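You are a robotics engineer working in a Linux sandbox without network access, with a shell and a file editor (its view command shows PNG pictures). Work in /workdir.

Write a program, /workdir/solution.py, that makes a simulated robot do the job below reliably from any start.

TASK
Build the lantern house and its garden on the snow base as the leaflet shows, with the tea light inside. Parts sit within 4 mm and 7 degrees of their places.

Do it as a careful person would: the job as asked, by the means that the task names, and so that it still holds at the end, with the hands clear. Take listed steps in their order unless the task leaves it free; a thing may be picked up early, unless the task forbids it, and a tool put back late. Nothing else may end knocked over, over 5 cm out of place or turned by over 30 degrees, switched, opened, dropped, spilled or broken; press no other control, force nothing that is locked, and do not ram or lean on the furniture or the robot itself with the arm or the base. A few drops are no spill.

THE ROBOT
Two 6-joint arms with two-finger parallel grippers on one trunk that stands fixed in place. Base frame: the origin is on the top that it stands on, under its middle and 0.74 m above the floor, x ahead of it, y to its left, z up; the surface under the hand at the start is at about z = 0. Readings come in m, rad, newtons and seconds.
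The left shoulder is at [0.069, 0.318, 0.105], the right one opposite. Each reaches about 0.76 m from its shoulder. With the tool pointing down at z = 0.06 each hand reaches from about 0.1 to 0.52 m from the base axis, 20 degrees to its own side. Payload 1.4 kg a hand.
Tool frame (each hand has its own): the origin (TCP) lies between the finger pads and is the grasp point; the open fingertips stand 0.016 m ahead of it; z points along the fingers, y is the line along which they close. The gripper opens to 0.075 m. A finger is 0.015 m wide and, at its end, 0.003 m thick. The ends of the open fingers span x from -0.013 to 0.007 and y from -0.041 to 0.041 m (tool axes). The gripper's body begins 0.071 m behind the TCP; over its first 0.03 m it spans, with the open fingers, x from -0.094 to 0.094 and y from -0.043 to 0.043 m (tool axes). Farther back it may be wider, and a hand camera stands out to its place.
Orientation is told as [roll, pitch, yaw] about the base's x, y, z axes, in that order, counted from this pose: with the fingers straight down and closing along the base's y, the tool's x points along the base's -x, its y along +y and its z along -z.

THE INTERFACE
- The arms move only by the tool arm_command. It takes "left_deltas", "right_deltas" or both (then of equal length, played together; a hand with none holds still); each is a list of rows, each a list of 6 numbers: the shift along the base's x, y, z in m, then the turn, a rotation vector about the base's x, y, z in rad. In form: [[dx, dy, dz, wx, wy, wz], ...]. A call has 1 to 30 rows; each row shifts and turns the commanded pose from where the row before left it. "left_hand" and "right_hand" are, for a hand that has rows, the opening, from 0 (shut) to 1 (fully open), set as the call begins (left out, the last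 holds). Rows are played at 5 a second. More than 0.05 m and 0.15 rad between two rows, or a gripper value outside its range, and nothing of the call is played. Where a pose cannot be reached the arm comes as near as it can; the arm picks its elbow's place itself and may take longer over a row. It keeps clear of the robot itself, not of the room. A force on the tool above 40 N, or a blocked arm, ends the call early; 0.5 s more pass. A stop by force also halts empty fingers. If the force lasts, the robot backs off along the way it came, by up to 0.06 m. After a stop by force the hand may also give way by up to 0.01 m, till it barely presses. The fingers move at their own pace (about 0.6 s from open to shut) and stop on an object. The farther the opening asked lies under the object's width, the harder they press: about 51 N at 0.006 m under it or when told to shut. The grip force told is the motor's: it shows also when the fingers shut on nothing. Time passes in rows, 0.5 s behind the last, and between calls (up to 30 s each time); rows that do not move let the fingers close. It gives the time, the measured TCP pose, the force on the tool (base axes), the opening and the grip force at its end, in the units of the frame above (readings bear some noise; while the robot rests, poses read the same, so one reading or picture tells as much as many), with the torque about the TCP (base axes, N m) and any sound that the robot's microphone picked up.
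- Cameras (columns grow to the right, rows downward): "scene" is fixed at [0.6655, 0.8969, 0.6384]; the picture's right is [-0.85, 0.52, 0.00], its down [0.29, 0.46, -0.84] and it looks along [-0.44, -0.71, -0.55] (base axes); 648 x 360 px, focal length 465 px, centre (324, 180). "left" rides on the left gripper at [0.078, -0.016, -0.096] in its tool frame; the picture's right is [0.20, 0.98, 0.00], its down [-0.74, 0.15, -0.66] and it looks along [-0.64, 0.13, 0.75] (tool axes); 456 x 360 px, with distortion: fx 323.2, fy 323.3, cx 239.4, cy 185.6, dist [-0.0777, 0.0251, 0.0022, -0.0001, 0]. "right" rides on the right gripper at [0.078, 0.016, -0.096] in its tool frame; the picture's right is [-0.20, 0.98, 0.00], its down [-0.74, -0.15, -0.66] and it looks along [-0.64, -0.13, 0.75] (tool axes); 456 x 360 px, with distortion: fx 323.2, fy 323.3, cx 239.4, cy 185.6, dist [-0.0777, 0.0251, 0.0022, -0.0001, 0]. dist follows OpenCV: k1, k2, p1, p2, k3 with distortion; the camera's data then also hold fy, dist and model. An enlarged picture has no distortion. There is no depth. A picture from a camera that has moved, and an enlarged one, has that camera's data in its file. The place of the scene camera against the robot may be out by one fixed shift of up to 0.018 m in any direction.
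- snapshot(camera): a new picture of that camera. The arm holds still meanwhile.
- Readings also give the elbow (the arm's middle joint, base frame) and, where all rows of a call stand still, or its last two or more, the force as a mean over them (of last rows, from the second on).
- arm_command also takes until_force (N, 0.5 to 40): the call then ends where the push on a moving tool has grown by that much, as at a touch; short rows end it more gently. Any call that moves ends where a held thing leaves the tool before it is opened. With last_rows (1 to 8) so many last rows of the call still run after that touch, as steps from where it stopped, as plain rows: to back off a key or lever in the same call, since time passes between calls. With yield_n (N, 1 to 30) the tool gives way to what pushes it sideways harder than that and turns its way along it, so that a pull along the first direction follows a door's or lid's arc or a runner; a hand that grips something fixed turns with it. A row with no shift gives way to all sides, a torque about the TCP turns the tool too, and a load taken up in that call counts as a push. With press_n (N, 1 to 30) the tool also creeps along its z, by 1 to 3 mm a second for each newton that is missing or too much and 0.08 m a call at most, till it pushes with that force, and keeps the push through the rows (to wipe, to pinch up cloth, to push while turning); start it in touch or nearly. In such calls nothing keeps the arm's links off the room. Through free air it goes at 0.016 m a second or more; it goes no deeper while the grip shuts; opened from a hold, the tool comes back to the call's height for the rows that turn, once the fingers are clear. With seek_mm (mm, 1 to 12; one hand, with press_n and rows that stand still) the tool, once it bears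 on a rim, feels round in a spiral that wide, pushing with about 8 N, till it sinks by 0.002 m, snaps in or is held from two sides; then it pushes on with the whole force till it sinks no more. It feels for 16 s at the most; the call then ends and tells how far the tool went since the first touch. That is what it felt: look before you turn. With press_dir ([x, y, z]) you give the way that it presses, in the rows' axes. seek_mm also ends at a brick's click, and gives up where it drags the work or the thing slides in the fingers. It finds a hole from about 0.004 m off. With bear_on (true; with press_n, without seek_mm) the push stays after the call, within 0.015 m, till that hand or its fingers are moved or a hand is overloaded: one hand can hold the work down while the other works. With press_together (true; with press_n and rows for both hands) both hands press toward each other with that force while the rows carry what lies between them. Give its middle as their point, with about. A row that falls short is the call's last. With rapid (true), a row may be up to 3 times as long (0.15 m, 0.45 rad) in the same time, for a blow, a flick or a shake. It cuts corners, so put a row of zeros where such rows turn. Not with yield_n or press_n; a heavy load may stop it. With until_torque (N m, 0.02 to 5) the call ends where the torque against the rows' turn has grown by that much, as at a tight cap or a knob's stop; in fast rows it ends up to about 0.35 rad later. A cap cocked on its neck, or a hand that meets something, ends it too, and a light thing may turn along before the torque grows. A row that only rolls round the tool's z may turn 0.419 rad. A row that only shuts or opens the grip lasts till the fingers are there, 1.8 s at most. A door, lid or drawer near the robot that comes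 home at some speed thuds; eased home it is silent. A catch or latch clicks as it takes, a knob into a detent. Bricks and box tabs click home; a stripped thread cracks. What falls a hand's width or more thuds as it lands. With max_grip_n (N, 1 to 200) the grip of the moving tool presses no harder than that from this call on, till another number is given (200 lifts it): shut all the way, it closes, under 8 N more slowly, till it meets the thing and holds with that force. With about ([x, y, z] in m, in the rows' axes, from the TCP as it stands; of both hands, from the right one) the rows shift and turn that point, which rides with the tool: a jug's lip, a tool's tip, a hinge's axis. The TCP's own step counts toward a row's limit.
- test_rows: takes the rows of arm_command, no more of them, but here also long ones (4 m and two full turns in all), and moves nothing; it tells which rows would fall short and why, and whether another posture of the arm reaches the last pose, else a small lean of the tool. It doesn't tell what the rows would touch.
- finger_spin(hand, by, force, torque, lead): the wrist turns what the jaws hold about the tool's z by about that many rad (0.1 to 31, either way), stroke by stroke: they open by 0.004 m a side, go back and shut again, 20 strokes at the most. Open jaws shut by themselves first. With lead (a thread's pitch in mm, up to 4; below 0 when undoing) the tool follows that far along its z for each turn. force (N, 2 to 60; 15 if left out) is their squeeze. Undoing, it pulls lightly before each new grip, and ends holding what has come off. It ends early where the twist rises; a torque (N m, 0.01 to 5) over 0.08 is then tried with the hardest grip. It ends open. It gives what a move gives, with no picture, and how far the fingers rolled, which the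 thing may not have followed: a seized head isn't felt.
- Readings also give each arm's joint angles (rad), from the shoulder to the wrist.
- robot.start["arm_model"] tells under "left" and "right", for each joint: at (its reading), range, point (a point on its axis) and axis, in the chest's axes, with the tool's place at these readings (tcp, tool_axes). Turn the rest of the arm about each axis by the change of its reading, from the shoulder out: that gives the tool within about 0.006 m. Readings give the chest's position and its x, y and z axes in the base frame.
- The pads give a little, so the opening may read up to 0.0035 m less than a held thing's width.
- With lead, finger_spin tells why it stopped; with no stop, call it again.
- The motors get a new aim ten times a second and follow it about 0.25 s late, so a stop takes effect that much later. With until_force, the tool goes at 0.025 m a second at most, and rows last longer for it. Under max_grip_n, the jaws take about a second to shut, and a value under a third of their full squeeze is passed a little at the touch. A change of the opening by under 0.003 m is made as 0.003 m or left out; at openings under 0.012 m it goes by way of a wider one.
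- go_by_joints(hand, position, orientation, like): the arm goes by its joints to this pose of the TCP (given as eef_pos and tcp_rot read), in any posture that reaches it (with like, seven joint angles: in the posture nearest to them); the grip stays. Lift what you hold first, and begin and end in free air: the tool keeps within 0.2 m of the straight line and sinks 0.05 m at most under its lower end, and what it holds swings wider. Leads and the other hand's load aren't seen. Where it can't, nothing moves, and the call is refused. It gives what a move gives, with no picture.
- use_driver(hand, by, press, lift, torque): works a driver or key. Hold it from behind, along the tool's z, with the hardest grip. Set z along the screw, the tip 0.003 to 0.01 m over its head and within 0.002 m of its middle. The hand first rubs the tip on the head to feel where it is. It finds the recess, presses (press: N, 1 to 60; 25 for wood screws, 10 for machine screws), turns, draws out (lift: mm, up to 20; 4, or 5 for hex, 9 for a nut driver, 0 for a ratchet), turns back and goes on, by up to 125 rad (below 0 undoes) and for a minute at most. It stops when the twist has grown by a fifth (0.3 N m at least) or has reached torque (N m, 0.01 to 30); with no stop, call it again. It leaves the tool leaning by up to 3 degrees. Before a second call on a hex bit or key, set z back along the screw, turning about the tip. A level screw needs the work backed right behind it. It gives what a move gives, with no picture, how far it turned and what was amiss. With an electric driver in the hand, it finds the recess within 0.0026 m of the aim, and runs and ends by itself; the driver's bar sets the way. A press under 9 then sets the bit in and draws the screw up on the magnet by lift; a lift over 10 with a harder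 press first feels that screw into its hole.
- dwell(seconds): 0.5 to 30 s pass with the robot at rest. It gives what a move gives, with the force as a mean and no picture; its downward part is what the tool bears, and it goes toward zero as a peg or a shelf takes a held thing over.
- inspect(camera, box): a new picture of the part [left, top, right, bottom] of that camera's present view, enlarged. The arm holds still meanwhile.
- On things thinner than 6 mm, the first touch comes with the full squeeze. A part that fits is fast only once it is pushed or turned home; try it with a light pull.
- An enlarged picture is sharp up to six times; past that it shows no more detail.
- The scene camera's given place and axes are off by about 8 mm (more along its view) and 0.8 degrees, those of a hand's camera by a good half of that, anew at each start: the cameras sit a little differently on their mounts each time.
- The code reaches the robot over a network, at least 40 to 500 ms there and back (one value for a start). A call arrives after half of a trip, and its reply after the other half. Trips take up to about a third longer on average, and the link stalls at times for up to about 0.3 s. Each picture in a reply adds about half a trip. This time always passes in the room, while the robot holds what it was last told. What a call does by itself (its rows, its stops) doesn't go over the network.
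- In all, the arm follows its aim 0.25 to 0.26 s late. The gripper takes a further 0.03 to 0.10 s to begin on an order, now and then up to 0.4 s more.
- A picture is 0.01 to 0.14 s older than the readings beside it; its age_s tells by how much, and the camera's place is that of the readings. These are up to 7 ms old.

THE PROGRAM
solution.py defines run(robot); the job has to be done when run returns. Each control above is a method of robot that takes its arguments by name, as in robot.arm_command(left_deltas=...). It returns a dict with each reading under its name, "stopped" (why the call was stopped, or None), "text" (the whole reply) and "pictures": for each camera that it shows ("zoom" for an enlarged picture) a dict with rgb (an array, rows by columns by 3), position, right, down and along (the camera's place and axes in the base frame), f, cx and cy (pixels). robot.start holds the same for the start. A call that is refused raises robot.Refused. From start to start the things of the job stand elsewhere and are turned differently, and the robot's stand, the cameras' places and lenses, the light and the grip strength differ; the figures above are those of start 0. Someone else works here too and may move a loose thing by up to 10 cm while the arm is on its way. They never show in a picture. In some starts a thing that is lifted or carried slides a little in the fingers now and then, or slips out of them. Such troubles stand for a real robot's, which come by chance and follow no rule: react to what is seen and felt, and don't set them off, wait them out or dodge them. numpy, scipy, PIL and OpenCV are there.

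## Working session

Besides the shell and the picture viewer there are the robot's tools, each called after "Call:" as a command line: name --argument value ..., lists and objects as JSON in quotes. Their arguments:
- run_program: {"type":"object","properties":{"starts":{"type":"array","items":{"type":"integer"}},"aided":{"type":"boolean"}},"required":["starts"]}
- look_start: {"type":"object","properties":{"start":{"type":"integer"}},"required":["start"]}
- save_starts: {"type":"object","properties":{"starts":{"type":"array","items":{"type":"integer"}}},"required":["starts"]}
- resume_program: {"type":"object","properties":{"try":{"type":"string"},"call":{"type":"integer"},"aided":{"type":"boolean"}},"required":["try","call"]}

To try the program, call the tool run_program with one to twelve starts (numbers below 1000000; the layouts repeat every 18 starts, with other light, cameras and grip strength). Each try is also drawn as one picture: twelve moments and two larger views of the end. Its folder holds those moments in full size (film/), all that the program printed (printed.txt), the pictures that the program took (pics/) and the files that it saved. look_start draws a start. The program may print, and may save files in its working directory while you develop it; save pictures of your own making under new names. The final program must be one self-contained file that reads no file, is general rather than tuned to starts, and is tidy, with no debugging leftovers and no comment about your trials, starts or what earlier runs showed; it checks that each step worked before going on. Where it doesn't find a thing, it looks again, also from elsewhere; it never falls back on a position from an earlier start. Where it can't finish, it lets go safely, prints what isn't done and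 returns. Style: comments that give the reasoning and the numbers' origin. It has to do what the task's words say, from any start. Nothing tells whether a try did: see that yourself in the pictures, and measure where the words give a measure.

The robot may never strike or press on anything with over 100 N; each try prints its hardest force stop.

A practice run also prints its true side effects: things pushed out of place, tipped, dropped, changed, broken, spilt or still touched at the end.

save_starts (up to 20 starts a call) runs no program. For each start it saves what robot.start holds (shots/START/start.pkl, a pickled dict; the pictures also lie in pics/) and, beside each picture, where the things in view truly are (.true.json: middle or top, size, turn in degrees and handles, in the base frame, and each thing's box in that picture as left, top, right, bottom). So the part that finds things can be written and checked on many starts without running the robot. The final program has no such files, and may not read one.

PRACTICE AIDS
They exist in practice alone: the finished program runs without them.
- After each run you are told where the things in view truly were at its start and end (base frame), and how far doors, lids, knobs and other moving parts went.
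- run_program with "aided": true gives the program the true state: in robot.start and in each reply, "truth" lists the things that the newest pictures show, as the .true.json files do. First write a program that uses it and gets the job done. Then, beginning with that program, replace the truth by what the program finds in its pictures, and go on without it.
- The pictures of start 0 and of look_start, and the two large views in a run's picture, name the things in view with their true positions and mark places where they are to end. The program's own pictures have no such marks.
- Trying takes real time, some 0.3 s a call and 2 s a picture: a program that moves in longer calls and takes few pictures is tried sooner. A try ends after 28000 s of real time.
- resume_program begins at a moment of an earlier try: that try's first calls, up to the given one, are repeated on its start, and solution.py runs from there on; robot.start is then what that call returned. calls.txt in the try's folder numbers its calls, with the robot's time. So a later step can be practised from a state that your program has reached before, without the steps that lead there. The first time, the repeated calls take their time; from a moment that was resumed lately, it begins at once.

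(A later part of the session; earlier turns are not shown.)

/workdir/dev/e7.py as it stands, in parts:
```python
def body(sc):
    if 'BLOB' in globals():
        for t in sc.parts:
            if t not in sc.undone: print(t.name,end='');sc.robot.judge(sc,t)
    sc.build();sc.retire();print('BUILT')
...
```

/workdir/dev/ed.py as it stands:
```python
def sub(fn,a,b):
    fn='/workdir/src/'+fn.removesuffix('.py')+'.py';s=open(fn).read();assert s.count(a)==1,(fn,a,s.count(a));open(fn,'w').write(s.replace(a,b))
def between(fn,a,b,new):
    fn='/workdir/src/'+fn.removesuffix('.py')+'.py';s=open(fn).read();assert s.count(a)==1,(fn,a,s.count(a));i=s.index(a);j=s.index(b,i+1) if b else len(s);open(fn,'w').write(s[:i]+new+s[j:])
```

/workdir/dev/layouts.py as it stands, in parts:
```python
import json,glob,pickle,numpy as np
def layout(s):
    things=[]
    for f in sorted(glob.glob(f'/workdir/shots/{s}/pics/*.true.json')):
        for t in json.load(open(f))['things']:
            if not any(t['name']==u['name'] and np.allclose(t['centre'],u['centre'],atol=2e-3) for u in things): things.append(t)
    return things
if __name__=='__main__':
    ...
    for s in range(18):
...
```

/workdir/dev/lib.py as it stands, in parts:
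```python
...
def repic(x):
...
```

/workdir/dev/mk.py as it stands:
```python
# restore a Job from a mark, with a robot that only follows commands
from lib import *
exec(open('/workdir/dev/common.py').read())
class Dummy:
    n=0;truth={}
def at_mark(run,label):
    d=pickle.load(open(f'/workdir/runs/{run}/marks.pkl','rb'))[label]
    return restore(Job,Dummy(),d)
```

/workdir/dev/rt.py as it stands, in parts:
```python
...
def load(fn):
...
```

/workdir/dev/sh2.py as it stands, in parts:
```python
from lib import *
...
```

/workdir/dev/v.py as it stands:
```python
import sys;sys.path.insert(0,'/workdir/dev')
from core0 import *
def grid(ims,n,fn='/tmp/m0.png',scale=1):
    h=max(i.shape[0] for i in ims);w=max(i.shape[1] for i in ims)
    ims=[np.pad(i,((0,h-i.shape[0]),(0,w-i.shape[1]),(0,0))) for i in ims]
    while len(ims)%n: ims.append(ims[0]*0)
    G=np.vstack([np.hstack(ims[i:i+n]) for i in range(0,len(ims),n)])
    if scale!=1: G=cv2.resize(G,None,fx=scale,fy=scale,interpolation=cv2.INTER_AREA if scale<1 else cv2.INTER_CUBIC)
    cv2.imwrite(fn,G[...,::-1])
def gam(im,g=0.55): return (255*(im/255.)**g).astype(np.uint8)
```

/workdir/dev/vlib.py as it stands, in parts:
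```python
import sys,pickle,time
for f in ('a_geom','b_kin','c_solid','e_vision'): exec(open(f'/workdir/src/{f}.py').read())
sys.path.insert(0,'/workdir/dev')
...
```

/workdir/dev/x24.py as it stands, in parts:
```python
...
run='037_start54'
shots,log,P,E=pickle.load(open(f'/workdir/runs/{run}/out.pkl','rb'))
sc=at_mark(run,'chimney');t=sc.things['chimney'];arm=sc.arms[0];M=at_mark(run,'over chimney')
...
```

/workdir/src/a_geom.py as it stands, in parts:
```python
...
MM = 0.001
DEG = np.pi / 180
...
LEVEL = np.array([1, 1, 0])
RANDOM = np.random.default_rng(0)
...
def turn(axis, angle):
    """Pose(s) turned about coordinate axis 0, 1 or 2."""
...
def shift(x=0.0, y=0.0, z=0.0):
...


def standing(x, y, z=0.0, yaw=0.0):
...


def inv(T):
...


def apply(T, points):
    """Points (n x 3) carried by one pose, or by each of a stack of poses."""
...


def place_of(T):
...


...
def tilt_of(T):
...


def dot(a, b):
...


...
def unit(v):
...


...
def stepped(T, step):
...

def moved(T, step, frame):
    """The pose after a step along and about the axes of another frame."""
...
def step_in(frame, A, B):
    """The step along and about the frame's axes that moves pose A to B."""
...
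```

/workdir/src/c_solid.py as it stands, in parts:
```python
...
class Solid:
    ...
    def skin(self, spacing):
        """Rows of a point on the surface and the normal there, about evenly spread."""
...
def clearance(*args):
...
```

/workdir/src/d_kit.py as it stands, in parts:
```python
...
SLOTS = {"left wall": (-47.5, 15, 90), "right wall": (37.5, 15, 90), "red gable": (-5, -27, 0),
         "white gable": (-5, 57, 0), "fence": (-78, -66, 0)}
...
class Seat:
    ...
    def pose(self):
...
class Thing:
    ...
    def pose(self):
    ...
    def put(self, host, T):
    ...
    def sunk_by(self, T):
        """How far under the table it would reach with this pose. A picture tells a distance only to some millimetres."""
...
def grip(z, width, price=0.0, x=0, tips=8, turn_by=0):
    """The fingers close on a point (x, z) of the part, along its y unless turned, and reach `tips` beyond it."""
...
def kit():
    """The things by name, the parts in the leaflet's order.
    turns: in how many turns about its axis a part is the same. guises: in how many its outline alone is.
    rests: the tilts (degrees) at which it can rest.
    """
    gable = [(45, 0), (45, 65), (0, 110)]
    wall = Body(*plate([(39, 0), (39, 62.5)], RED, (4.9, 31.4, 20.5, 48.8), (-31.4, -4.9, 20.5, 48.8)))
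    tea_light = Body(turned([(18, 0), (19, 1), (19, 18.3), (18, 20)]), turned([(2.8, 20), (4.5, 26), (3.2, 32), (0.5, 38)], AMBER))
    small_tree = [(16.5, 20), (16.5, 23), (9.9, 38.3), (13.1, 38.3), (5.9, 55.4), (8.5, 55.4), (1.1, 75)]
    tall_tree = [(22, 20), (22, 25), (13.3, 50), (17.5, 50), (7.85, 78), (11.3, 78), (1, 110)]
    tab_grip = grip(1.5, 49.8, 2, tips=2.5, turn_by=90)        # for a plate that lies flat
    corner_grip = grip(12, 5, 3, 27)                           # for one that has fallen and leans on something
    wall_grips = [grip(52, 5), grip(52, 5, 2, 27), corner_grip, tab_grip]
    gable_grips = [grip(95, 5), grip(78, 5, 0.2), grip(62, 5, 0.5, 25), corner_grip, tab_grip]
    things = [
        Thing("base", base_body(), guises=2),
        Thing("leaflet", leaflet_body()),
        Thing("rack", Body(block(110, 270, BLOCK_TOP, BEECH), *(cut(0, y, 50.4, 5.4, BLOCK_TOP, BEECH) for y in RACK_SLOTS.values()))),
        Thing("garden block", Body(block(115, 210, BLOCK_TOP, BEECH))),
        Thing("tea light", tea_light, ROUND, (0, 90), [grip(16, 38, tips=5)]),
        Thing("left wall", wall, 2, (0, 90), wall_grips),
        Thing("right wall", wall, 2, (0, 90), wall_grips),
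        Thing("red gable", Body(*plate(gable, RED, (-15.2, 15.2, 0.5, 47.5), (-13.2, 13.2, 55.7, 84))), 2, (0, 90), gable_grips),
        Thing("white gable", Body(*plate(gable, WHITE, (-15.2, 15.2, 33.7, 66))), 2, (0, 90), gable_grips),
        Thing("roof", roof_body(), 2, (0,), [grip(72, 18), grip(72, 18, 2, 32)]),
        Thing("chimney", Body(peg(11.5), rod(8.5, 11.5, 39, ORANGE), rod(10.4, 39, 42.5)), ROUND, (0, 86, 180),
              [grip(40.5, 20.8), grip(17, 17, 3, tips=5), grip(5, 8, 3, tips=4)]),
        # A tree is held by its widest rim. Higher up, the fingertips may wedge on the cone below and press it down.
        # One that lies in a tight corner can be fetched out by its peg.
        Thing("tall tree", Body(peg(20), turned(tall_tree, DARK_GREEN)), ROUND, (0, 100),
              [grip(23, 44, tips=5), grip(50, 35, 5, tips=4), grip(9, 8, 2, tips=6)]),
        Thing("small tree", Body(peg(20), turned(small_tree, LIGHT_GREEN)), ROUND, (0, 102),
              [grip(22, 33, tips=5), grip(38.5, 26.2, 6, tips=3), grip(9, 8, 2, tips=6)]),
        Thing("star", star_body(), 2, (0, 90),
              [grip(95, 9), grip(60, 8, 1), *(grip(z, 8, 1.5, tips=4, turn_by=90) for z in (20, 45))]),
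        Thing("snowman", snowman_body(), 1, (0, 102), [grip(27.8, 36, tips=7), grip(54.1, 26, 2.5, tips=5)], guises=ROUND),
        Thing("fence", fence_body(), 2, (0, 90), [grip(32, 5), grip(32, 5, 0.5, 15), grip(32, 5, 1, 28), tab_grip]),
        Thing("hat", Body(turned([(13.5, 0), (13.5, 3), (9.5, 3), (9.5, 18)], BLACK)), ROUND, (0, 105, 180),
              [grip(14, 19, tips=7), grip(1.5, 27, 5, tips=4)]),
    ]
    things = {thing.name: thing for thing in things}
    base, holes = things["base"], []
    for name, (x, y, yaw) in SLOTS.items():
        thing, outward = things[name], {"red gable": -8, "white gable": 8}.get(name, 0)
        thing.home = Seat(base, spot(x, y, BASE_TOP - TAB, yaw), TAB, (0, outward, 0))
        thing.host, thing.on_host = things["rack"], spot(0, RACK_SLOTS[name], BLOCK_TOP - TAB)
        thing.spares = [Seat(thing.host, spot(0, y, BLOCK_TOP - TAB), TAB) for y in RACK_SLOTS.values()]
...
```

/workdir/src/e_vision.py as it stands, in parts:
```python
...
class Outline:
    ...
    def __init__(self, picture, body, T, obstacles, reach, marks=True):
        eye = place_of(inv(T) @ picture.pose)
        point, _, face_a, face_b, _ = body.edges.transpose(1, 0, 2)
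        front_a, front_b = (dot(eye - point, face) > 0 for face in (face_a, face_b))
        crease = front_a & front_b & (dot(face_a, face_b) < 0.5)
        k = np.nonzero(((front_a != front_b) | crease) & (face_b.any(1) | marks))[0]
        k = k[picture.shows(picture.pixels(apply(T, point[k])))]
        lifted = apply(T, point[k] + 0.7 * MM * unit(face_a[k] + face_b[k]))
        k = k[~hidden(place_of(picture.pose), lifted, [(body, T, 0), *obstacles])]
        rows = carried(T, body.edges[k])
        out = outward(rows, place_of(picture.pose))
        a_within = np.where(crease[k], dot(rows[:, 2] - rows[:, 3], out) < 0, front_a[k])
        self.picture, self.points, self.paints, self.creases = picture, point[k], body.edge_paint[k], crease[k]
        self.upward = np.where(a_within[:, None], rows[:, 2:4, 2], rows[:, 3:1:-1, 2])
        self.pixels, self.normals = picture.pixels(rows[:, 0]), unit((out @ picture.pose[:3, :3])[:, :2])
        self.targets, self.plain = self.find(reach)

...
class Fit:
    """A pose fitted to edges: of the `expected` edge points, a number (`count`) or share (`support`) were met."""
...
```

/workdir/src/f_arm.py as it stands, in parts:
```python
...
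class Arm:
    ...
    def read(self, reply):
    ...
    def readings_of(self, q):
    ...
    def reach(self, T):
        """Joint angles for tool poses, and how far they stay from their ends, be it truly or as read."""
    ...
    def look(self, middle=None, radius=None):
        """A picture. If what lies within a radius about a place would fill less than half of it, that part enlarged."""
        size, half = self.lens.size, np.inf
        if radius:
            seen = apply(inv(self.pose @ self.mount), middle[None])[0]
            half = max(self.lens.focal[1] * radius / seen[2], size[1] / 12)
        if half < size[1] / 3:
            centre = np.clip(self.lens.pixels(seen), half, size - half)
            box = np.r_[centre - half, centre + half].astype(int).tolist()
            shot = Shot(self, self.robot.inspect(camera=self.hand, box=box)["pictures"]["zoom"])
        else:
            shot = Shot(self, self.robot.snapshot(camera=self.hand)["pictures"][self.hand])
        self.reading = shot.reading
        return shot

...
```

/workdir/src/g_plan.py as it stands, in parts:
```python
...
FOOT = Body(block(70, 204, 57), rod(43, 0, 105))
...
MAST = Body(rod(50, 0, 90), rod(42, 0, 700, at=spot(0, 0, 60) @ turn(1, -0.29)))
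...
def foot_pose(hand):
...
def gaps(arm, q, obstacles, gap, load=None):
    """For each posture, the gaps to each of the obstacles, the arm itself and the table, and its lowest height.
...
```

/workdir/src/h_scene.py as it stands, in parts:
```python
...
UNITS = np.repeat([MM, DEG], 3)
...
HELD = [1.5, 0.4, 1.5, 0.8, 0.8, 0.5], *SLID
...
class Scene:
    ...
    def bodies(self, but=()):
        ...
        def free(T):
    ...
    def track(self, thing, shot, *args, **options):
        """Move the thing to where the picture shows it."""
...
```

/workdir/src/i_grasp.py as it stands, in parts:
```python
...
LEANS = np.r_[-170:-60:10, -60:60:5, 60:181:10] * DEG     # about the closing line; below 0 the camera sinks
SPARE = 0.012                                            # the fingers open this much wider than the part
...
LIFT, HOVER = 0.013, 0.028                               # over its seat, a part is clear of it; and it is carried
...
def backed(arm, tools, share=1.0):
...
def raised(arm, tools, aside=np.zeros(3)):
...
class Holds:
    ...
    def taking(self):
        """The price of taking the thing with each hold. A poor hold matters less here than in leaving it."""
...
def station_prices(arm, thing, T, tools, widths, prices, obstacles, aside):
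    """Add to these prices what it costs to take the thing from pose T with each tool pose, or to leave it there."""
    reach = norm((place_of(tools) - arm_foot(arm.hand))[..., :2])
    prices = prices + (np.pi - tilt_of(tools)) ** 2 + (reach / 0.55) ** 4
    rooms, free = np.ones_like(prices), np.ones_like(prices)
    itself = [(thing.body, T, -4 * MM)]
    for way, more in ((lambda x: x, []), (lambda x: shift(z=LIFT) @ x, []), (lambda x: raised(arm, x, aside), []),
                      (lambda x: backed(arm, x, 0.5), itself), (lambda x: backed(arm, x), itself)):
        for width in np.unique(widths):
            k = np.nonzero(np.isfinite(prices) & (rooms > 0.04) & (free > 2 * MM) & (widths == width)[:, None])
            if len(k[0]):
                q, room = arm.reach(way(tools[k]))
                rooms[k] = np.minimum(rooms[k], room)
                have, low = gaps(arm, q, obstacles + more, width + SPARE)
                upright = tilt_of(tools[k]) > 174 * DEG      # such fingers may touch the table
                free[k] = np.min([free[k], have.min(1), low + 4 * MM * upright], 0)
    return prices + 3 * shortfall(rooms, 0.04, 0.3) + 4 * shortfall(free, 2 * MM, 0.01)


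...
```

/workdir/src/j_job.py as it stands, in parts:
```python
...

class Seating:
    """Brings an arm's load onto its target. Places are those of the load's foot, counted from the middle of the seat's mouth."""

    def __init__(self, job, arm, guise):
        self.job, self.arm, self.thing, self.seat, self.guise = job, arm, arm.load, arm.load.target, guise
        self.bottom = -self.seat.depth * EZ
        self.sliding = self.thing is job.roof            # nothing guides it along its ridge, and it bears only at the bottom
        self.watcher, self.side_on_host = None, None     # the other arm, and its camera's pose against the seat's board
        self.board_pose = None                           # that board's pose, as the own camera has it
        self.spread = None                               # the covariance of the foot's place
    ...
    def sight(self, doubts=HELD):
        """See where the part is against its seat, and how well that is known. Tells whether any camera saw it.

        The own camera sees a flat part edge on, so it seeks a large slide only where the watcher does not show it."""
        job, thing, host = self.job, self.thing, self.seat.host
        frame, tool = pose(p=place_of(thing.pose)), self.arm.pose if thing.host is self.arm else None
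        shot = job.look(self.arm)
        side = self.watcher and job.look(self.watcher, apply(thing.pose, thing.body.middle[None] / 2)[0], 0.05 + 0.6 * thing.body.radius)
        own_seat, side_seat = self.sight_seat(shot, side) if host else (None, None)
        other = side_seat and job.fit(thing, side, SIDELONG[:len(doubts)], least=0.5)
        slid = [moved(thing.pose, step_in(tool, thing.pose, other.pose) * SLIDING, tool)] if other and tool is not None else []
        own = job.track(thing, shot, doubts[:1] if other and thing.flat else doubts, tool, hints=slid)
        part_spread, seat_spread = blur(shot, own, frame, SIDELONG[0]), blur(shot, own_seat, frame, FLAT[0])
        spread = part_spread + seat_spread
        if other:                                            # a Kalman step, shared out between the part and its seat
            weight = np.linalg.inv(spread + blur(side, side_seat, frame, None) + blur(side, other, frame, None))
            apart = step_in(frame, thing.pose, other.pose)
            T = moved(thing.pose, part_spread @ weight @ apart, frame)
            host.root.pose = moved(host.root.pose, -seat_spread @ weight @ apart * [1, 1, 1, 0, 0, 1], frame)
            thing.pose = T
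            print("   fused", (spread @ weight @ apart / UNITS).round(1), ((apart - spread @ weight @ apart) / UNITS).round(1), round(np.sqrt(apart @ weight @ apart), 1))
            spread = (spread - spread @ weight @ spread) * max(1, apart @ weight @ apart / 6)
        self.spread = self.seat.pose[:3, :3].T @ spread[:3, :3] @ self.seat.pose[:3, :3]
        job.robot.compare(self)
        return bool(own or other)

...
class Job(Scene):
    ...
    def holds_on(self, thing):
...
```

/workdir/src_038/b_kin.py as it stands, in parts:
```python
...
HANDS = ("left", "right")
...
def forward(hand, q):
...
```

```bash
cd /workdir/dev; cat > y1.py <<'E'
from lib import *
# own-camera fits of held plates: start from the first own fit in the hand
K=kit()
for run in sys.argv[1:]:
    shots,log,P,E=pickle.load(open(f'/workdir/runs/{run}/out.pkl','rb'))
    calls=[i for i,x in enumerate(log,1) if x[0] in('snapshot','inspect')]
    first={}
    for c,x in zip(calls,shots):
        if x[8]>0.008 or x[1][0]>400: continue
        f={n:(T,s) for n,T,s in x[10]}
        n=x[10][-1][0] if x[10] else None
        if n not in SLOTS: continue
        p=repic(x);first.setdefault(n,f[n][0]);T=p.pose@first[n];tool=forward(x[6],x[7])
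        tool=p.pose@inv(E[x[6]=='right'][1]@stepped(np.eye(4),E[x[6]=='right'][0][8:]))
        scr=[(K[m].body,p.pose@U,0) for m,(U,s) in f.items() if m!=n]
        doubt=np.array(HELD[0])*UNITS
        starts=[T,*moved(T,doubt*RANDOM.normal(size=(3,6)),tool)]
        fit=max((Fit(K[n].body,T,[p],doubt,tool,(8,6,4,3,2),scr,S,1) for S in starts),key=Fit.merit)
        print(run,c,n,round(f[n][1],2),'->',round(fit.support,2),fit.count,fit.expected,(step_in(tool,T,fit.pose)/UNITS).round(1))
E
OMP_NUM_THREADS=1 python y1.py 048_start112 048_start111 | grep -E "gable" > /tmp/a.txt
python - <<'E'
from ed import *
sub('e_vision',"""        k = np.nonzero(((front_a != front_b) | crease) & (face_b.any(1) | marks))[0]
""","""        legible = marks & (dot(unit(eye - point), face_a) > 0.17 * bool(body.solids))   # edge on, marks merge with the outline
        k = np.nonzero(((front_a != front_b) | crease) & (face_b.any(1) | legible))[0]
""")
E
OMP_NUM_THREADS=1 python y1.py 048_start112 048_start111 | grep -E "gable" > /tmp/b.txt; paste /tmp/a.txt <(cut -d'>' -f2 /tmp/b.txt)
```

```text
048_start112 200 red gable 0.41 -> 0.41 75 177 [-0.2  0.1  0.6  0.  -0.1  0. ]	 0.41 40 92 [-0.1  0.1  0.3  0.1 -0.1 -0. ]
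048_start112 207 red gable 0.38 -> 0.39 71 177 [ 0.3  0.1  0.4  0.1 -0.  -0. ]	 0.4 39 92 [ 0.4  0.   0.2  0.1 -0.  -0. ]
048_start112 213 red gable 0.79 -> 0.55 64 112 [ 0.4  0.   0.3  0.  -0.   0. ]	 0.7 31 39 [ 0.4 -0.   0.1  0.1  0.   0. ]
048_start112 220 red gable 0.67 -> 0.43 79 177 [ 0.1  0.   0.3 -0.   0.  -0. ]	 0.43 42 92 [ 0.1  0.   0.   0.1  0.1 -0. ]
048_start112 234 red gable 0.63 -> 0.43 78 176 [-0.1  0.1  0.2 -0.   0.   0. ]	 0.42 41 92 [ 0.1  0.  -0.   0.1  0.1 -0. ]
048_start112 246 red gable 0.38 -> 0.43 78 175 [-0.1  0.1  0.1 -0.   0.   0.1]	 0.42 41 92 [ 0.1  0.1 -0.1  0.1  0.1  0. ]
048_start112 256 red gable 0.31 -> 0.43 77 173 [ 0.3  0.   0.2 -0.   0.   0.1]	 0.4 37 88 [ 0.4  0.1  0.   0.1  0.1 -0. ]
048_start112 261 red gable 0.41 -> 0.52 67 125 [ 0.2 -0.   0.3 -0.1  0.  -0. ]	 0.58 31 48 [ 0.3 -0.   0.1 -0.1  0.  -0.1]
048_start112 272 red gable 0.28 -> 0.44 80 177 [ 0.2  0.   0.2 -0.1  0.1  0.1]	 0.42 41 92 [0.3 0.  0.  0.  0.1 0. ]
048_start112 279 red gable 0.32 -> 0.42 76 175 [-0.1  0.1  0.1 -0.1  0.   0.1]	 0.38 37 92 [ 0.   0.1 -0.1  0.1  0.1  0.1]
048_start112 286 red gable 0.78 -> 0.59 69 112 [ 0.4  0.   0.1 -0.1  0.1  0.1]	 0.73 32 39 [ 0.4  0.  -0.1 -0.   0.1  0.1]
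048_start112 291 red gable 0.32 -> 0.42 75 175 [-0.2  0.1  0.1 -0.2  0.1 -0. ]	 0.38 37 92 [-0.   0.  -0.1 -0.1  0.1 -0.1]
048_start112 298 red gable 0.3 -> 0.42 77 177 [-0.2  0.1 -0.1 -0.1 -0.   0.1]	 0.43 42 92 [ 0.   0.1 -0.2  0.   0.1  0. ]
048_start112 303 red gable 0.44 -> 0.48 56 111 [-0.2  0.1  0.  -0.1  0.   0. ]	 0.56 25 40 [ 0.2  0.   0.1 -0.1  0.   0.1]
048_start112 311 red gable 0.33 -> 0.4 72 176 [-0.3  0.1 -0.1 -0.1  0.1  0.1]	 0.38 37 92 [-0.   0.1 -0.2  0.   0.1  0. ]
048_start112 317 red gable 0.41 -> 0.56 66 112 [ 0.5  0.  -0.  -0.1  0.1  0.1]	 0.7 32 41 [ 0.6  0.  -0.1 -0.   0.1  0.1]
048_start112 325 red gable 0.33 -> 0.42 76 176 [-0.2  0.1 -0.2 -0.1  0.1  0.1]	 0.42 41 92 [-0.1  0.1 -0.3 -0.1  0.1  0.1]
048_start112 330 red gable 0.29 -> 0.5 61 118 [ 0.3  0.  -0.1 -0.1  0.1  0.1]	 0.57 28 44 [ 0.4  0.1 -0.2 -0.   0.1  0. ]
048_start112 348 red gable 0.81 -> 0.0 0 176 [-0.1 -0.   0.  -0.1 -0.  -0. ]	 0.0 0 93 [-0.1 -0.   0.  -0.1 -0.  -0. ]
048_start112 350 white gable 0.7 -> 0.7 88 121 [ 0.3  0.1  0.4  0.1  0.  -0.1]	 0.64 63 93 [ 0.3  0.1  0.4  0.1  0.1 -0.1]
048_start112 354 white gable 0.77 -> 0.78 72 87 [-0.4  0.   0.5 -0.1  0.   0.1]	 0.71 37 47 [-0.6 -0.   0.3 -0.1  0.   0.2]
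048_start112 359 white gable 0.88 -> 0.87 45 47 [-0.7 -0.   0.4 -0.2 -0.   0.1]	 0.79 26 28 [-0.8 -0.   0.3 -0.2 -0.   0.1]
048_start111 154 red gable 0.5 -> 0.51 89 168 [-0.1  0.1  0.4  0.   0.  -0. ]	 0.51 62 116 [-0.1  0.1  0.3  0.   0.  -0. ]
048_start111 160 red gable 0.5 -> 0.5 87 168 [ 0.1  0.   0.3  0.   0.  -0. ]	 0.5 61 116 [ 0.1  0.   0.3  0.   0.  -0. ]
048_start111 167 red gable 0.74 -> 0.7 61 82 [ 0.1  0.  -0.  -0.   0.   0.1]	 0.79 38 43 [ 0.1  0.   0.1 -0.   0.   0.1]
048_start111 187 red gable 0.83 -> 0.0 0 170 [ 0.  -0.1  0.1  0.3  0.   0. ]	 0.0 0 117 [-0.1 -0.1  0.1  0.3 -0.  -0. ]
048_start111 190 white gable 0.62 -> 0.66 87 127 [ 1.   0.1  0.2  0.4  0.5 -0.4]	 0.59 60 97 [ 1.1  0.1  0.3  0.5  0.5 -0.4]
048_start111 196 white gable 0.72 -> 0.71 79 106 [ 0.1  0.  -0.   0.  -0.1 -0.1]	 0.63 51 76 [ 0.3  0.   0.   0.1  0.1 -0.1]
048_start111 201 white gable 0.82 -> 0.82 49 55 [ 0.3  0.  -0.   0.1  0.  -0.1]	 0.84 26 26 [ 0.2  0.  -0.1  0.  -0.  -0.1]
```

```bash
cd /workdir/dev; cat > y2.py <<'E'
from lib import *
K=kit()
if sys.argv[1]=='old':
    src=open('/workdir/src/e_vision.py').read().replace('0.17 * bool','0.0 * bool');exec(src)
for run in sys.argv[2:]:
    shots,log,P,E=pickle.load(open(f'/workdir/runs/{run}/out.pkl','rb'))
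    calls=[i for i,x in enumerate(log,1) if x[0] in('snapshot','inspect')]
    first={};bad={}
    for c,x in zip(calls,shots):
        if x[8]>0.008 or x[1][0]>400: continue
        f={n:(T,s) for n,T,s in x[10]}
        n=x[10][-1][0] if x[10] else None
        if n not in SLOTS or n!='red gable' : continue
        p=repic(x);first.setdefault(n,f[n][0]);T=p.pose@first[n]
        tool=p.pose@inv(E[x[6]=='right'][1]@stepped(np.eye(4),E[x[6]=='right'][0][8:]))
        scr=[(K[m].body,p.pose@U,0) for m,(U,s) in f.items() if m!=n]
        doubt=np.array(HELD[0])*UNITS
        for rep in range(6):
            starts=[T,*moved(T,doubt*RANDOM.normal(size=(3,6)),tool)]
            fit=max((Fit(K[n].body,T,[p],doubt,tool,(8,6,4,3,2),scr,S,1) for S in starts),key=Fit.merit)
            d=step_in(tool,T,fit.pose)/UNITS
            bad.setdefault(n,[]).append(max(abs(d[3]),abs(d[5]))>1.2 and fit.support>0.4)
    print(run,{n:(sum(v),len(v)) for n,v in bad.items()})
E
(OMP_NUM_THREADS=1 python y2.py old 048_start112 048_start111 048_start109 048_start121 > /tmp/a.txt &  OMP_NUM_THREADS=1 python y2.py new 048_start112 048_start111 048_start109 048_start121 > /tmp/b.txt; wait); cat /tmp/a.txt /tmp/b.txt
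```

```text
048_start112 {'red gable': (np.int64(0), 114)}
048_start111 {'red gable': (np.int64(0), 24)}
048_start109 {'red gable': (np.int64(0), 24)}
048_start121 {'red gable': (np.int64(0), 24)}
048_start112 {'red gable': (np.int64(0), 114)}
048_start111 {'red gable': (np.int64(0), 24)}
048_start109 {'red gable': (np.int64(0), 24)}
048_start121 {'red gable': (np.int64(0), 24)}
```

```bash
cd /workdir/dev; sed -i 's/        for rep in range(6):/        T0=T\n        for rep in range(6):\n            T=moved(T0,np.array([0,RANDOM.normal()*0.5,0,RANDOM.normal()*1.0,0,RANDOM.normal()*0.5])*UNITS,tool)/; s/d=step_in(tool,T,fit.pose)/d=step_in(tool,T0,fit.pose)/' y2.py
(OMP_NUM_THREADS=1 python y2.py old 048_start112 048_start111 048_start109 048_start121 > /tmp/a.txt &  OMP_NUM_THREADS=1 python y2.py new 048_start112 048_start111 048_start109 048_start121 > /tmp/b.txt; wait); cat /tmp/a.txt /tmp/b.txt
```

```text
048_start112 {'red gable': (np.int64(1), 114)}
048_start111 {'red gable': (np.int64(0), 24)}
048_start109 {'red gable': (np.int64(0), 24)}
048_start121 {'red gable': (np.int64(0), 24)}
048_start112 {'red gable': (np.int64(1), 114)}
048_start111 {'red gable': (np.int64(0), 24)}
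048_start109 {'red gable': (np.int64(0), 24)}
048_start121 {'red gable': (np.int64(0), 24)}
```

```bash
cd /workdir/dev; python - <<'E'
from ed import *
sub('e_vision',"""        legible = marks & (dot(unit(eye - point), face_a) > 0.17 * bool(body.solids))   # edge on, marks merge with the outline
        k = np.nonzero(((front_a != front_b) | crease) & (face_b.any(1) | legible))[0]
""","""        k = np.nonzero(((front_a != front_b) | crease) & (face_b.any(1) | marks))[0]
""")
sub('j_job',"""        own = job.track(thing, shot, doubts[:1] if other and thing.flat else doubts, tool, hints=slid)
""","""        own = job.fit(thing, shot, doubts[:1] if other and thing.flat else doubts, tool, hints=slid)
        if own and thing.name in SLOTS and tool is not None and askew(own.pose, tool) > askew(thing.pose, tool) + 1.5 * DEG:
            own = None
        thing.pose = own.pose if own else thing.pose
""")
sub('j_job',"""class Seating:
""","""def askew(T, tool):
    \"\"\"The angle by which a plate with this pose is out of line with the pads. They keep it in line, so a fit should too.\"\"\"
    return np.arccos(np.abs(tool[:3, 1] @ T[:3, :3]).clip(0, 1).max())


class Seating:
""")
E
OMP_NUM_THREADS=1 python - <<'E'
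from lib import *
shots,log,P,E=pickle.load(open('/workdir/runs/048_start112/out.pkl','rb'))
print([(i,x[0],x[1].get('camera')) for i,x in enumerate(log,1) if x[0] in('snapshot','inspect') and 410<i<430])
E
OMP_NUM_THREADS=1 python sh2.py 048_start112 411 420 422 424 2>&1 | tail -1
```

```text
[(411, 'snapshot', 'right'), (419, 'snapshot', 'right'), (421, 'inspect', 'right'), (423, 'inspect', 'right'), (425, 'inspect', 'right'), (427, 'snapshot', 'right'), (429, 'snapshot', 'right')]
ValueError: 420 is not in list
```

```bash
cd /workdir/dev; OMP_NUM_THREADS=1 python sh2.py 048_start112 419 421 423 427 2>&1 | tail -1
```

```text
(no output)
```

View /tmp/m0.png

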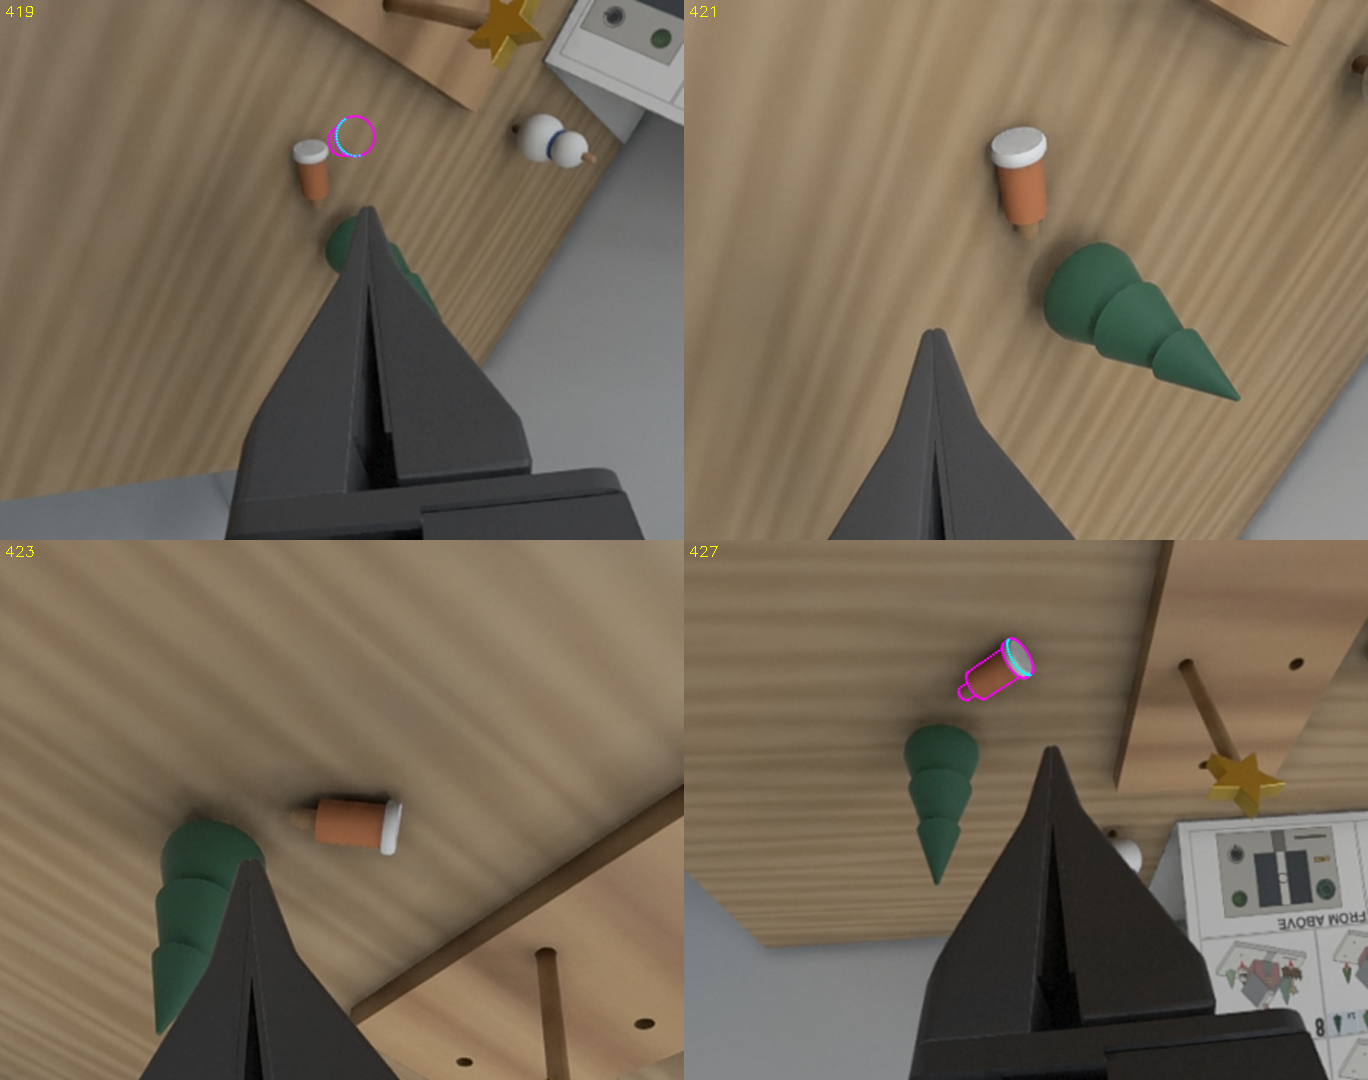

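```bash
cd /workdir/dev; cat > y3.py <<'E'
from lib import *
from mk import *
sc=at_mark('048_start112','chimney')
shots,log,P,E=pickle.load(open('/workdir/runs/048_start112/out.pkl','rb'))
x=shots[[i for i,x in enumerate(log,1) if x[0] in('snapshot','inspect')].index(427)]
th=sc.things['chimney'];th.put(None,x[4]@x[10][-1][1])
print(th.pose,th.sunk_by(th.pose))
for t in sc.things.values(): print(t.name,place_of(t.pose).round(3))
arm=sc.arms[1];H=sc.holds_on(th)[arm]
pr=H.taking();print(np.isfinite(pr).sum(),pr.min())
T=shift(z=th.sunk_by(th.pose))@th.pose
names=['mast','foot']+['unseen']*5+['other']*2+['wall']+[t.name for t in sc.things.values() if t.placed and t is not th]+['own','table']
tools=T@H.tools
rows=[]
for k in zip(*np.nonzero(np.isfinite(H.prices)&(tilt_of(tools)>100*DEG))):
    W=np.array([tools[k],shift(z=LIFT)@tools[k],raised(arm,tools[k]),backed(arm,tools[k],0.5),backed(arm,tools[k])])
    q,room=arm.reach(W);have,low=gaps(arm,q,H.obstacles,H.widths[k[0]]+SPARE)
    j=np.unravel_index(have.argmin(),have.shape)
    rows.append((min(have.min(),low.min())*1000,k[0]//len(LEANS),round(LEANS[k[0]%len(LEANS)]/DEG),k[1],round(180-tilt_of(tools[k])/DEG),round(room.min(),2),names[j[1]],j[0],round(have.min()*1000,1),round(low.min()*1000,1)))
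for r in sorted([r for r in rows if r[5]>0.0],key=lambda r:-r[0])[:25]: print(r)
E
OMP_NUM_THREADS=1 python y3.py
```

```text
[[-0.7722  0.0908 -0.6289  0.4038]
 [-0.6353 -0.0924  0.7667 -0.444 ]
 [ 0.0115  0.9916  0.1291  0.0039]
 [ 0.      0.      0.      1.    ]] 0.0019584933754309888
base [ 0.305 -0.071 -0.002]
leaflet [ 0.64  -0.069  0.004]
rack [ 0.292  0.196 -0.001]
garden block [ 0.385 -0.286 -0.003]
tea light [ 0.32  -0.066  0.011]
left wall [ 0.318 -0.023  0.009]
right wall [ 0.321 -0.108  0.008]
red gable [ 0.278 -0.067  0.009]
white gable [ 0.361 -0.065  0.008]
roof [ 0.32  -0.066  0.071]
chimney [ 0.404 -0.444  0.004]
tall tree [ 0.435 -0.461 -0.003]
small tree [ 0.153 -0.075  0.   ]
star [ 0.385 -0.321  0.003]
snowman [ 0.556 -0.336 -0.004]
fence [0.188 0.147 0.005]
hat [-0.032 -0.775  0.013]
0 inf
(1.0862084626593795, 0, 60, 6, 23, 0.78, 'table', 0, 6.1, 1.1)
(0.8471200442154107, 0, 55, 6, 28, 0.8, 'table', 0, 5.8, 0.8)
(0.6732598585090164, 0, 50, 6, 33, 0.73, 'star', 3, 3.6, 0.7)
(0.5659510865332618, 0, 45, 6, 38, 0.66, 'star', 3, 4.7, 0.6)
(0.5260104128376741, 0, 40, 6, 43, 0.58, 'star', 3, 3.2, 0.5)
(0.18959236900352971, 1, 50, 6, 33, 0.75, 'table', 0, 5.2, 0.2)
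(-0.013424636589156116, 1, 55, 6, 28, 0.82, 'tall tree', 0, -0.0, 0.5)
(-0.06813324572338235, 1, 45, 6, 38, 0.69, 'table', 0, 4.9, -0.1)
(-0.27658296941058397, 1, 40, 6, 43, 0.62, 'garden block', 0, 4.3, -0.3)
(-2.3833484277129178, 0, 70, 6, 13, 0.59, 'tall tree', 0, -2.4, 1.8)
(-2.515983191783531, 0, 70, 7, 20, 0.39, 'tall tree', 0, -2.1, -2.5)
(-2.8196670985642154, 0, 60, 5, 26, 0.82, 'table', 0, 2.2, -2.8)
(-3.0146365024761366, 1, 60, 7, 27, 0.59, 'tall tree', 0, -0.4, -3.0)
(-3.0379549264462606, 1, 55, 5, 31, 0.81, 'tall tree', 0, 0.3, -3.0)
(-3.054385603255624, 0, 55, 5, 31, 0.73, 'table', 0, 1.9, -3.1)
(-3.1644400565139317, 0, 60, 7, 27, 0.58, 'star', 4, -2.0, -3.2)
(-3.2259404987762688, 0, 50, 5, 35, 0.65, 'table', 0, 1.8, -3.2)
(-3.3330261487837087, 0, 45, 5, 40, 0.57, 'table', 0, 1.7, -3.3)
(-3.335781162909274, 1, 50, 5, 35, 0.72, 'table', 0, 1.7, -3.3)
(-3.3510266188566793, 0, 35, 5, 49, 0.42, 'garden block', 0, -2.2, -3.4)
(-3.3542848043989406, 1, 55, 7, 31, 0.6, 'table', 0, 1.6, -3.4)
(-3.3748275668210646, 0, 40, 5, 44, 0.49, 'table', 0, 1.6, -3.4)
(-3.587836273975952, 1, 45, 5, 40, 0.63, 'table', 0, 1.4, -3.6)
(-3.6507163771907507, 1, 50, 7, 35, 0.54, 'star', 4, -2.5, -3.7)
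(-3.7922019680560592, 1, 40, 5, 44, 0.54, 'table', 0, 1.2, -3.8)
```

```bash
cd /workdir/dev; cat > y4.py <<'E'
from lib import *
from mk import *
# share of fallen poses (near the part's first place) with no hold to take it
runs=sys.argv[2:];rng=np.random.default_rng(1);out={}
for run in runs:
    M=pickle.load(open(f'/workdir/runs/{run}/marks.pkl','rb'))
    for n in sys.argv[1].split(','):
        if n not in M: continue
        sc=at_mark(run,n);th=sc.things[n];p0=place_of(th.pose);th.put(None,th.pose)
        others=sc.bodies([th])+[(MAST,np.eye(4),0)]+[(FOOT,foot_pose(h),0) for h in HANDS]
        for a in sc.arms: a.reading=forward(a.hand,a.readings_of(sc.parking[a]))
        H=sc.holds_on(th);k=0
        for _ in range(400):
            rest=th.rests[1]
            if len(th.guises)>2: rest=rest@turn(2,rng.uniform(0,6.3))
            mid=apply(rest,th.body.middle[None])[0]*LEVEL
            d=rng.normal(size=2)*(0.015+0.5*th.body.radius)
            T=standing(p0[0]+d[0],p0[1]+d[1],0,rng.uniform(0,6.3))@pose(p=-mid)@rest
            pts=apply(T,th.body.skin[:,0])
            if clearance(pts[None],np.zeros(len(pts)),others)[0]<0.0005: continue
            th.pose=T;pr=min(H[a].taking().min() for a in sc.arms)
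            out.setdefault(n,[]).append((run,pr));k+=1
            if k>=6: break
for n,v in out.items():
    bad=[r[4:] for r,p in v if not np.isfinite(p)];print(n,len(bad),'/',len(v),dict(zip(*np.unique(bad,return_counts=True))) if bad else '')
E
R="048_start109 048_start111 048_start112 048_start114 048_start115 048_start121 040_start101 040_start54 040_start90 040_start92 040_start95 040_start99"
(time OMP_NUM_THREADS=1 python y4.py "chimney,hat,star,tea light" $R > /tmp/a.txt &  OMP_NUM_THREADS=1 python y4.py "tall tree,small tree,snowman" $R > /tmp/b.txt; wait); cat /tmp/a.txt /tmp/b.txt | sed 's/np.str_//g;s/np.int64//g'
```

```text
chimney 26 / 72 {'start101': 2, 'start109': 1, 'start111': 3, 'start112': 3, 'start114': 3, 'start115': 1, 'start121': 2, 'start54': 4, 'start90': 4, 'start92': 2, 'start95': 1}
hat 2 / 60 {'start101': 1, 'start92': 1}
star 6 / 60 {'start109': 1, 'start114': 1, 'start115': 1, 'start54': 1, 'start99': 2}
tea light 3 / 72 {'start92': 3}
tall tree 0 / 60 
small tree 3 / 60 {'start114': 1, 'start121': 1, 'start54': 1}
snowman 0 / 60 
real	1m41.647s
user	1m25.734s
sys	0m15.132s
```

```bash
cd /workdir/dev; python - <<'E'
from ed import *
sub('d_kit',"[grip(40.5, 20.8), grip(17, 17, 3, tips=5), grip(5, 8, 3, tips=4)]),","[grip(40.5, 20.8), grip(40.5, 20.8, 2, tips=3), grip(17, 17, 3, tips=3), grip(5, 8, 3, tips=3)]),")
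sub('d_kit',"[grip(14, 19, tips=7), grip(1.5, 27, 5, tips=4)]),","[grip(14, 19, tips=7), grip(14, 19, 3, tips=3), grip(1.5, 27, 5, tips=4)]),")
E
R="048_start109 048_start111 048_start112 048_start114 048_start115 048_start121 040_start101 040_start54 040_start90 040_start92 040_start95 040_start99"
(time OMP_NUM_THREADS=1 python y4.py "chimney" $R > /tmp/a.txt &  OMP_NUM_THREADS=1 python y4.py "hat,fence,left wall,red gable" $R > /tmp/b.txt; wait); cat /tmp/a.txt /tmp/b.txt | sed 's/np.str_//g;s/np.int64//g'; grep -h -A6 "left the tool" ../runs/0[234]*/log.txt | grep -E "^(find|  regain)" | cut -c1-100
```

```text
chimney 9 / 72 {'start101': 1, 'start121': 4, 'start54': 1, 'start90': 3}
hat 2 / 60 {'start95': 2}
fence 41 / 60 {'start101': 5, 'start109': 4, 'start111': 3, 'start114': 6, 'start115': 4, 'start121': 3, 'start54': 3, 'start92': 4, 'start95': 4, 'start99': 5}
left wall 48 / 55 {'start101': 6, 'start109': 2, 'start111': 1, 'start112': 4, 'start114': 3, 'start115': 5, 'start121': 5, 'start54': 3, 'start90': 5, 'start92': 5, 'start95': 6, 'start99': 3}
red gable 50 / 62 {'start101': 6, 'start109': 3, 'start111': 2, 'start112': 5, 'start114': 3, 'start115': 1, 'start121': 4, 'start54': 6, 'start90': 6, 'start92': 3, 'start95': 6, 'start99': 5}
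find chimney 0.1 0.32 0.31 (array([ 0.404, -0.445,  0.004]), 83)
real	1m9.433s
user	1m1.044s
sys	0m7.613s
```

```bash
cd /workdir; for f in runs/*/log.txt runs/*/printed.txt; do awk -v f=$f '/# mark/{m=$0} /^  ! .*left the tool/{print f, m, $2, $6; n=4; next} n>0{n--; if ($0 ~ /find|regain/) print "      ", substr($0,1,90)}' $f; done 2>/dev/null | cut -c1-140; ls runs | sed 's/_start.*//' | uniq -c | awk '{printf "%s:%s ",$2,$1}'
```

```text
runs/048_start112/log.txt # mark chimney 406 236 394 416 7
       find chimney 0.1 0.32 0.31 (array([ 0.404, -0.445,  0.004]), 83)
runs/035_start45/printed.txt # mark tall tree 295 238 313 6
       find tall tree 0.04 0.07 [ 0.019  0.    -0.001]
       find tall tree 0.16 0.37 [-0.006  0.007  0.007]
runs/037_start54/printed.txt # mark tall tree 323 254 335 6
       find tall tree 0.07 0.09 [ 0.046  0.049 -0.   ]
       find tall tree 0.05 0.01 [ 0.09  -0.007  0.001]
runs/037_start67/printed.txt # mark roof 204 158 215 5
       find roof 0.12 0.33 [0.016 0.001 0.004]
runs/038_start58/printed.txt # mark star 386 221 397 8
       find star 0.21 0.16 0.23 (array([ 0.483, -0.098, -0.003]), 89)
002:1 003:4 004:1 005:1 006:2 007:2 008:4 009:4 010:9 011:9 012:1 013:1 014:1 015:1 016:1 017:1 018:1 019:1 020:1 021:1 022:1 023:1 024:1 025:2 026:2 027:1 028:1 029:4 030:2 031:2 032:1 033:2 034:1 035:8 036:6 037:10 038:6 039:6 040:6 041:1 042:1 043:1 044:1 045:1 046:1 047:1 048:6 
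```

```bash
cd /workdir; grep -l "left the tool" runs/*/log.txt runs/*/printed.txt runs/*/calls.txt 2>/dev/null | sed 's/runs.//;s/\/.*//' | sort -u | tr '\n' ' '; echo; for r in 035 036 037 038 039 040 048; do for d in runs/${r}_*; do f=$d/log.txt; [ -f $f ] || f=$d/printed.txt; echo "$(basename $d) $(grep -c 'left the tool' $f) $(grep '# mark' $f | tail -1 | cut -c1-30) | $(tail -2 $f | head -1 | cut -c1-60)"; done; done
```

```text
035_start45 037_start54 037_start67 038_start58 048_start112 
035_start36 0 # mark chimney 229 199 | TROUBLE the chimney does not get into its place
035_start38 0 # mark end 529 323 | BUILT
035_start40 0  | TROUBLE the snowman is nowhere to be seen
035_start41 0 # mark over small tree 500 373 | 
035_start45 2 # mark over snowman 577 443 | 
035_start47 0 # mark over snowman 528 387 | 
035_start49 0 # mark end 480 304 | BUILT
035_start51 0 # mark small tree 428 299 | TROUBLE the small tree does not get into its place
036_start55 0 # mark over small tree 253 183 | END
036_start57 0 # mark over fence 266 359 | 
036_start59 0 # mark tall tree 186 264 | END
036_start65 0 # mark over snowman 143 120 | 
036_start77 0 # mark over left wall 199 168 | END
036_start83 0 # mark red gable 112 120 | 
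037_start54 2 # mark tall tree 323 254 | 
037_start56 0 # mark snowman 354 219 |    track l snowman  0.81 105 [1.5 2.1 0.2] [-0.1 -0.3 -0.1]
037_start58 0 # mark over roof 335 257 | 
037_start59 0 # mark right wall 116 117 |    track l rack  0.79 670 [-0.7 -0.7 -0.9] [-0.1 -0.  -0. ]
037_start60 0 # mark over small tree 341 226 | 
037_start61 0 # mark tea light 53 96 |    track r tea light  0.94 90 [-1.5  0.4 -0.4] [-0.1  0.2  0
037_start63 0 # mark end 444 264 | BUILT
037_start65 0 # mark end 631 317 | BUILT
037_start67 2 # mark end 482 263 | BUILT
037_start70 0 # mark over roof 320 242 | 
038_start45 0 # mark end 470 249 | BUILT
038_start54 0 # mark over chimney 284 233 | 
038_start58 2 # mark star 386 221 | TROUBLE the star does not get into its place
038_start60 0 # mark over star 501 225 | 
038_start65 0 # mark end 496 273 | BUILT
038_start70 0 # mark over snowman 588 284 | 
039_start54 0 # mark over fence 592 283 | TROUBLE the fence does not get into its place
039_start58 0 # mark end 502 262 | BUILT
039_start60 0 # mark end 519 260 | BUILT
039_start70 0 # mark end 525 263 | BUILT
039_start81 0 # mark end 493 255 | BUILT
039_start85 0 # mark end 491 235 | BUILT
040_start101 0 # mark end 488 245 1646 | BUILT
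040_start54 0 # mark end 544 261 1593 | BUILT
040_start90 0 # mark over chimney 333 179 15 | 
040_start92 0 # mark end 519 269 1624 | BUILT
040_start95 0 # mark end 541 251 1650 | BUILT
040_start99 0 # mark end 532 278 1588 | TROUBLE parts have come out of place
048_start109 0 # mark end 463 243 394 | BUILT
048_start111 0 # mark end 617 303 411 | BUILT
048_start112 2 # mark chimney 406 236 394 | TROUBLE the chimney does not get into its place
048_start114 0 # mark end 500 262 377 | BUILT
048_start115 0 # mark end 509 258 409 | BUILT
048_start121 0 # mark end 504 259 413 | BUILT
```

```bash
cd /workdir/dev; python - <<'E'
from ed import *
sub('i_grasp',"""                upright = tilt_of(tools[k]) > 174 * DEG      # such fingers may touch the table
                free[k] = np.min([free[k], have.min(1), low + 4 * MM * upright], 0)
""","""                level = np.abs(tools[k][:, 2, 1]) < 0.1      # fingers that close along the table may touch it
                free[k] = np.min([free[k], have.min(1), low + 3 * MM * level], 0)
""")
sub('d_kit',"""    tab_grip = grip(1.5, 49.8, 2, tips=2.5, turn_by=90)        # for a plate that lies flat
""","""    tab_grips = [grip(1.5, 49.8, 4 - tips, tips=tips, turn_by=90) for tips in (2.5, 0)]   # for a plate that lies flat
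""")
s=open('/workdir/src/d_kit.py').read().replace(", tab_grip]",", *tab_grips]");open('/workdir/src/d_kit.py','w').write(s)
E
R="048_start109 048_start111 048_start112 048_start114 048_start115 048_start121 040_start101 040_start54 040_start90 040_start92 040_start95 040_start99"
(time OMP_NUM_THREADS=1 python y4.py "chimney,star,small tree" $R > /tmp/a.txt &  OMP_NUM_THREADS=1 python y4.py "hat,fence,left wall,red gable" $R > /tmp/b.txt; wait); cat /tmp/a.txt /tmp/b.txt | sed 's/np.str_//g;s/np.int64//g'
```

```text
chimney 5 / 72 {'start121': 1, 'start54': 2, 'start90': 1, 'start92': 1}
star 3 / 60 {'start109': 2, 'start114': 1}
small tree 2 / 60 {'start109': 1, 'start114': 1}
hat 2 / 60 {'start95': 2}
fence 24 / 60 {'start101': 4, 'start109': 1, 'start111': 2, 'start114': 3, 'start115': 4, 'start121': 2, 'start54': 2, 'start92': 2, 'start95': 1, 'start99': 3}
left wall 28 / 55 {'start101': 6, 'start109': 1, 'start112': 2, 'start114': 1, 'start115': 4, 'start121': 2, 'start54': 1, 'start90': 1, 'start92': 3, 'start95': 4, 'start99': 3}
red gable 33 / 62 {'start101': 5, 'start109': 1, 'start112': 4, 'start114': 1, 'start121': 3, 'start54': 6, 'start90': 4, 'start92': 3, 'start95': 5, 'start99': 1}
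real	2m12.219s
user	1m39.236s
sys	0m10.714s
```

```bash
cd /workdir; cat runs/048_start114/printed.txt | cut -c1-400 | head -40; sed -n 165,169p runs/048_start114/calls.txt | cut -c1-300; ls runs/048_start114/film
```

```text
BUILT
cpu 269 calls 512 pics 187 MB 404

165 509.6 s arm_command
166 509.8 s snapshot
167 518.5 s arm_command
168 524.9 s arm_command
169 526.2 s arm_command
00_0s.png
01_46s.png
02_82s.png
03_152s.png
04_223s.png
05_324s.png
06_414s.png
07_583s.png
08_722s.png
09_993s.png
10_1162s.png
11_1331s.png
```

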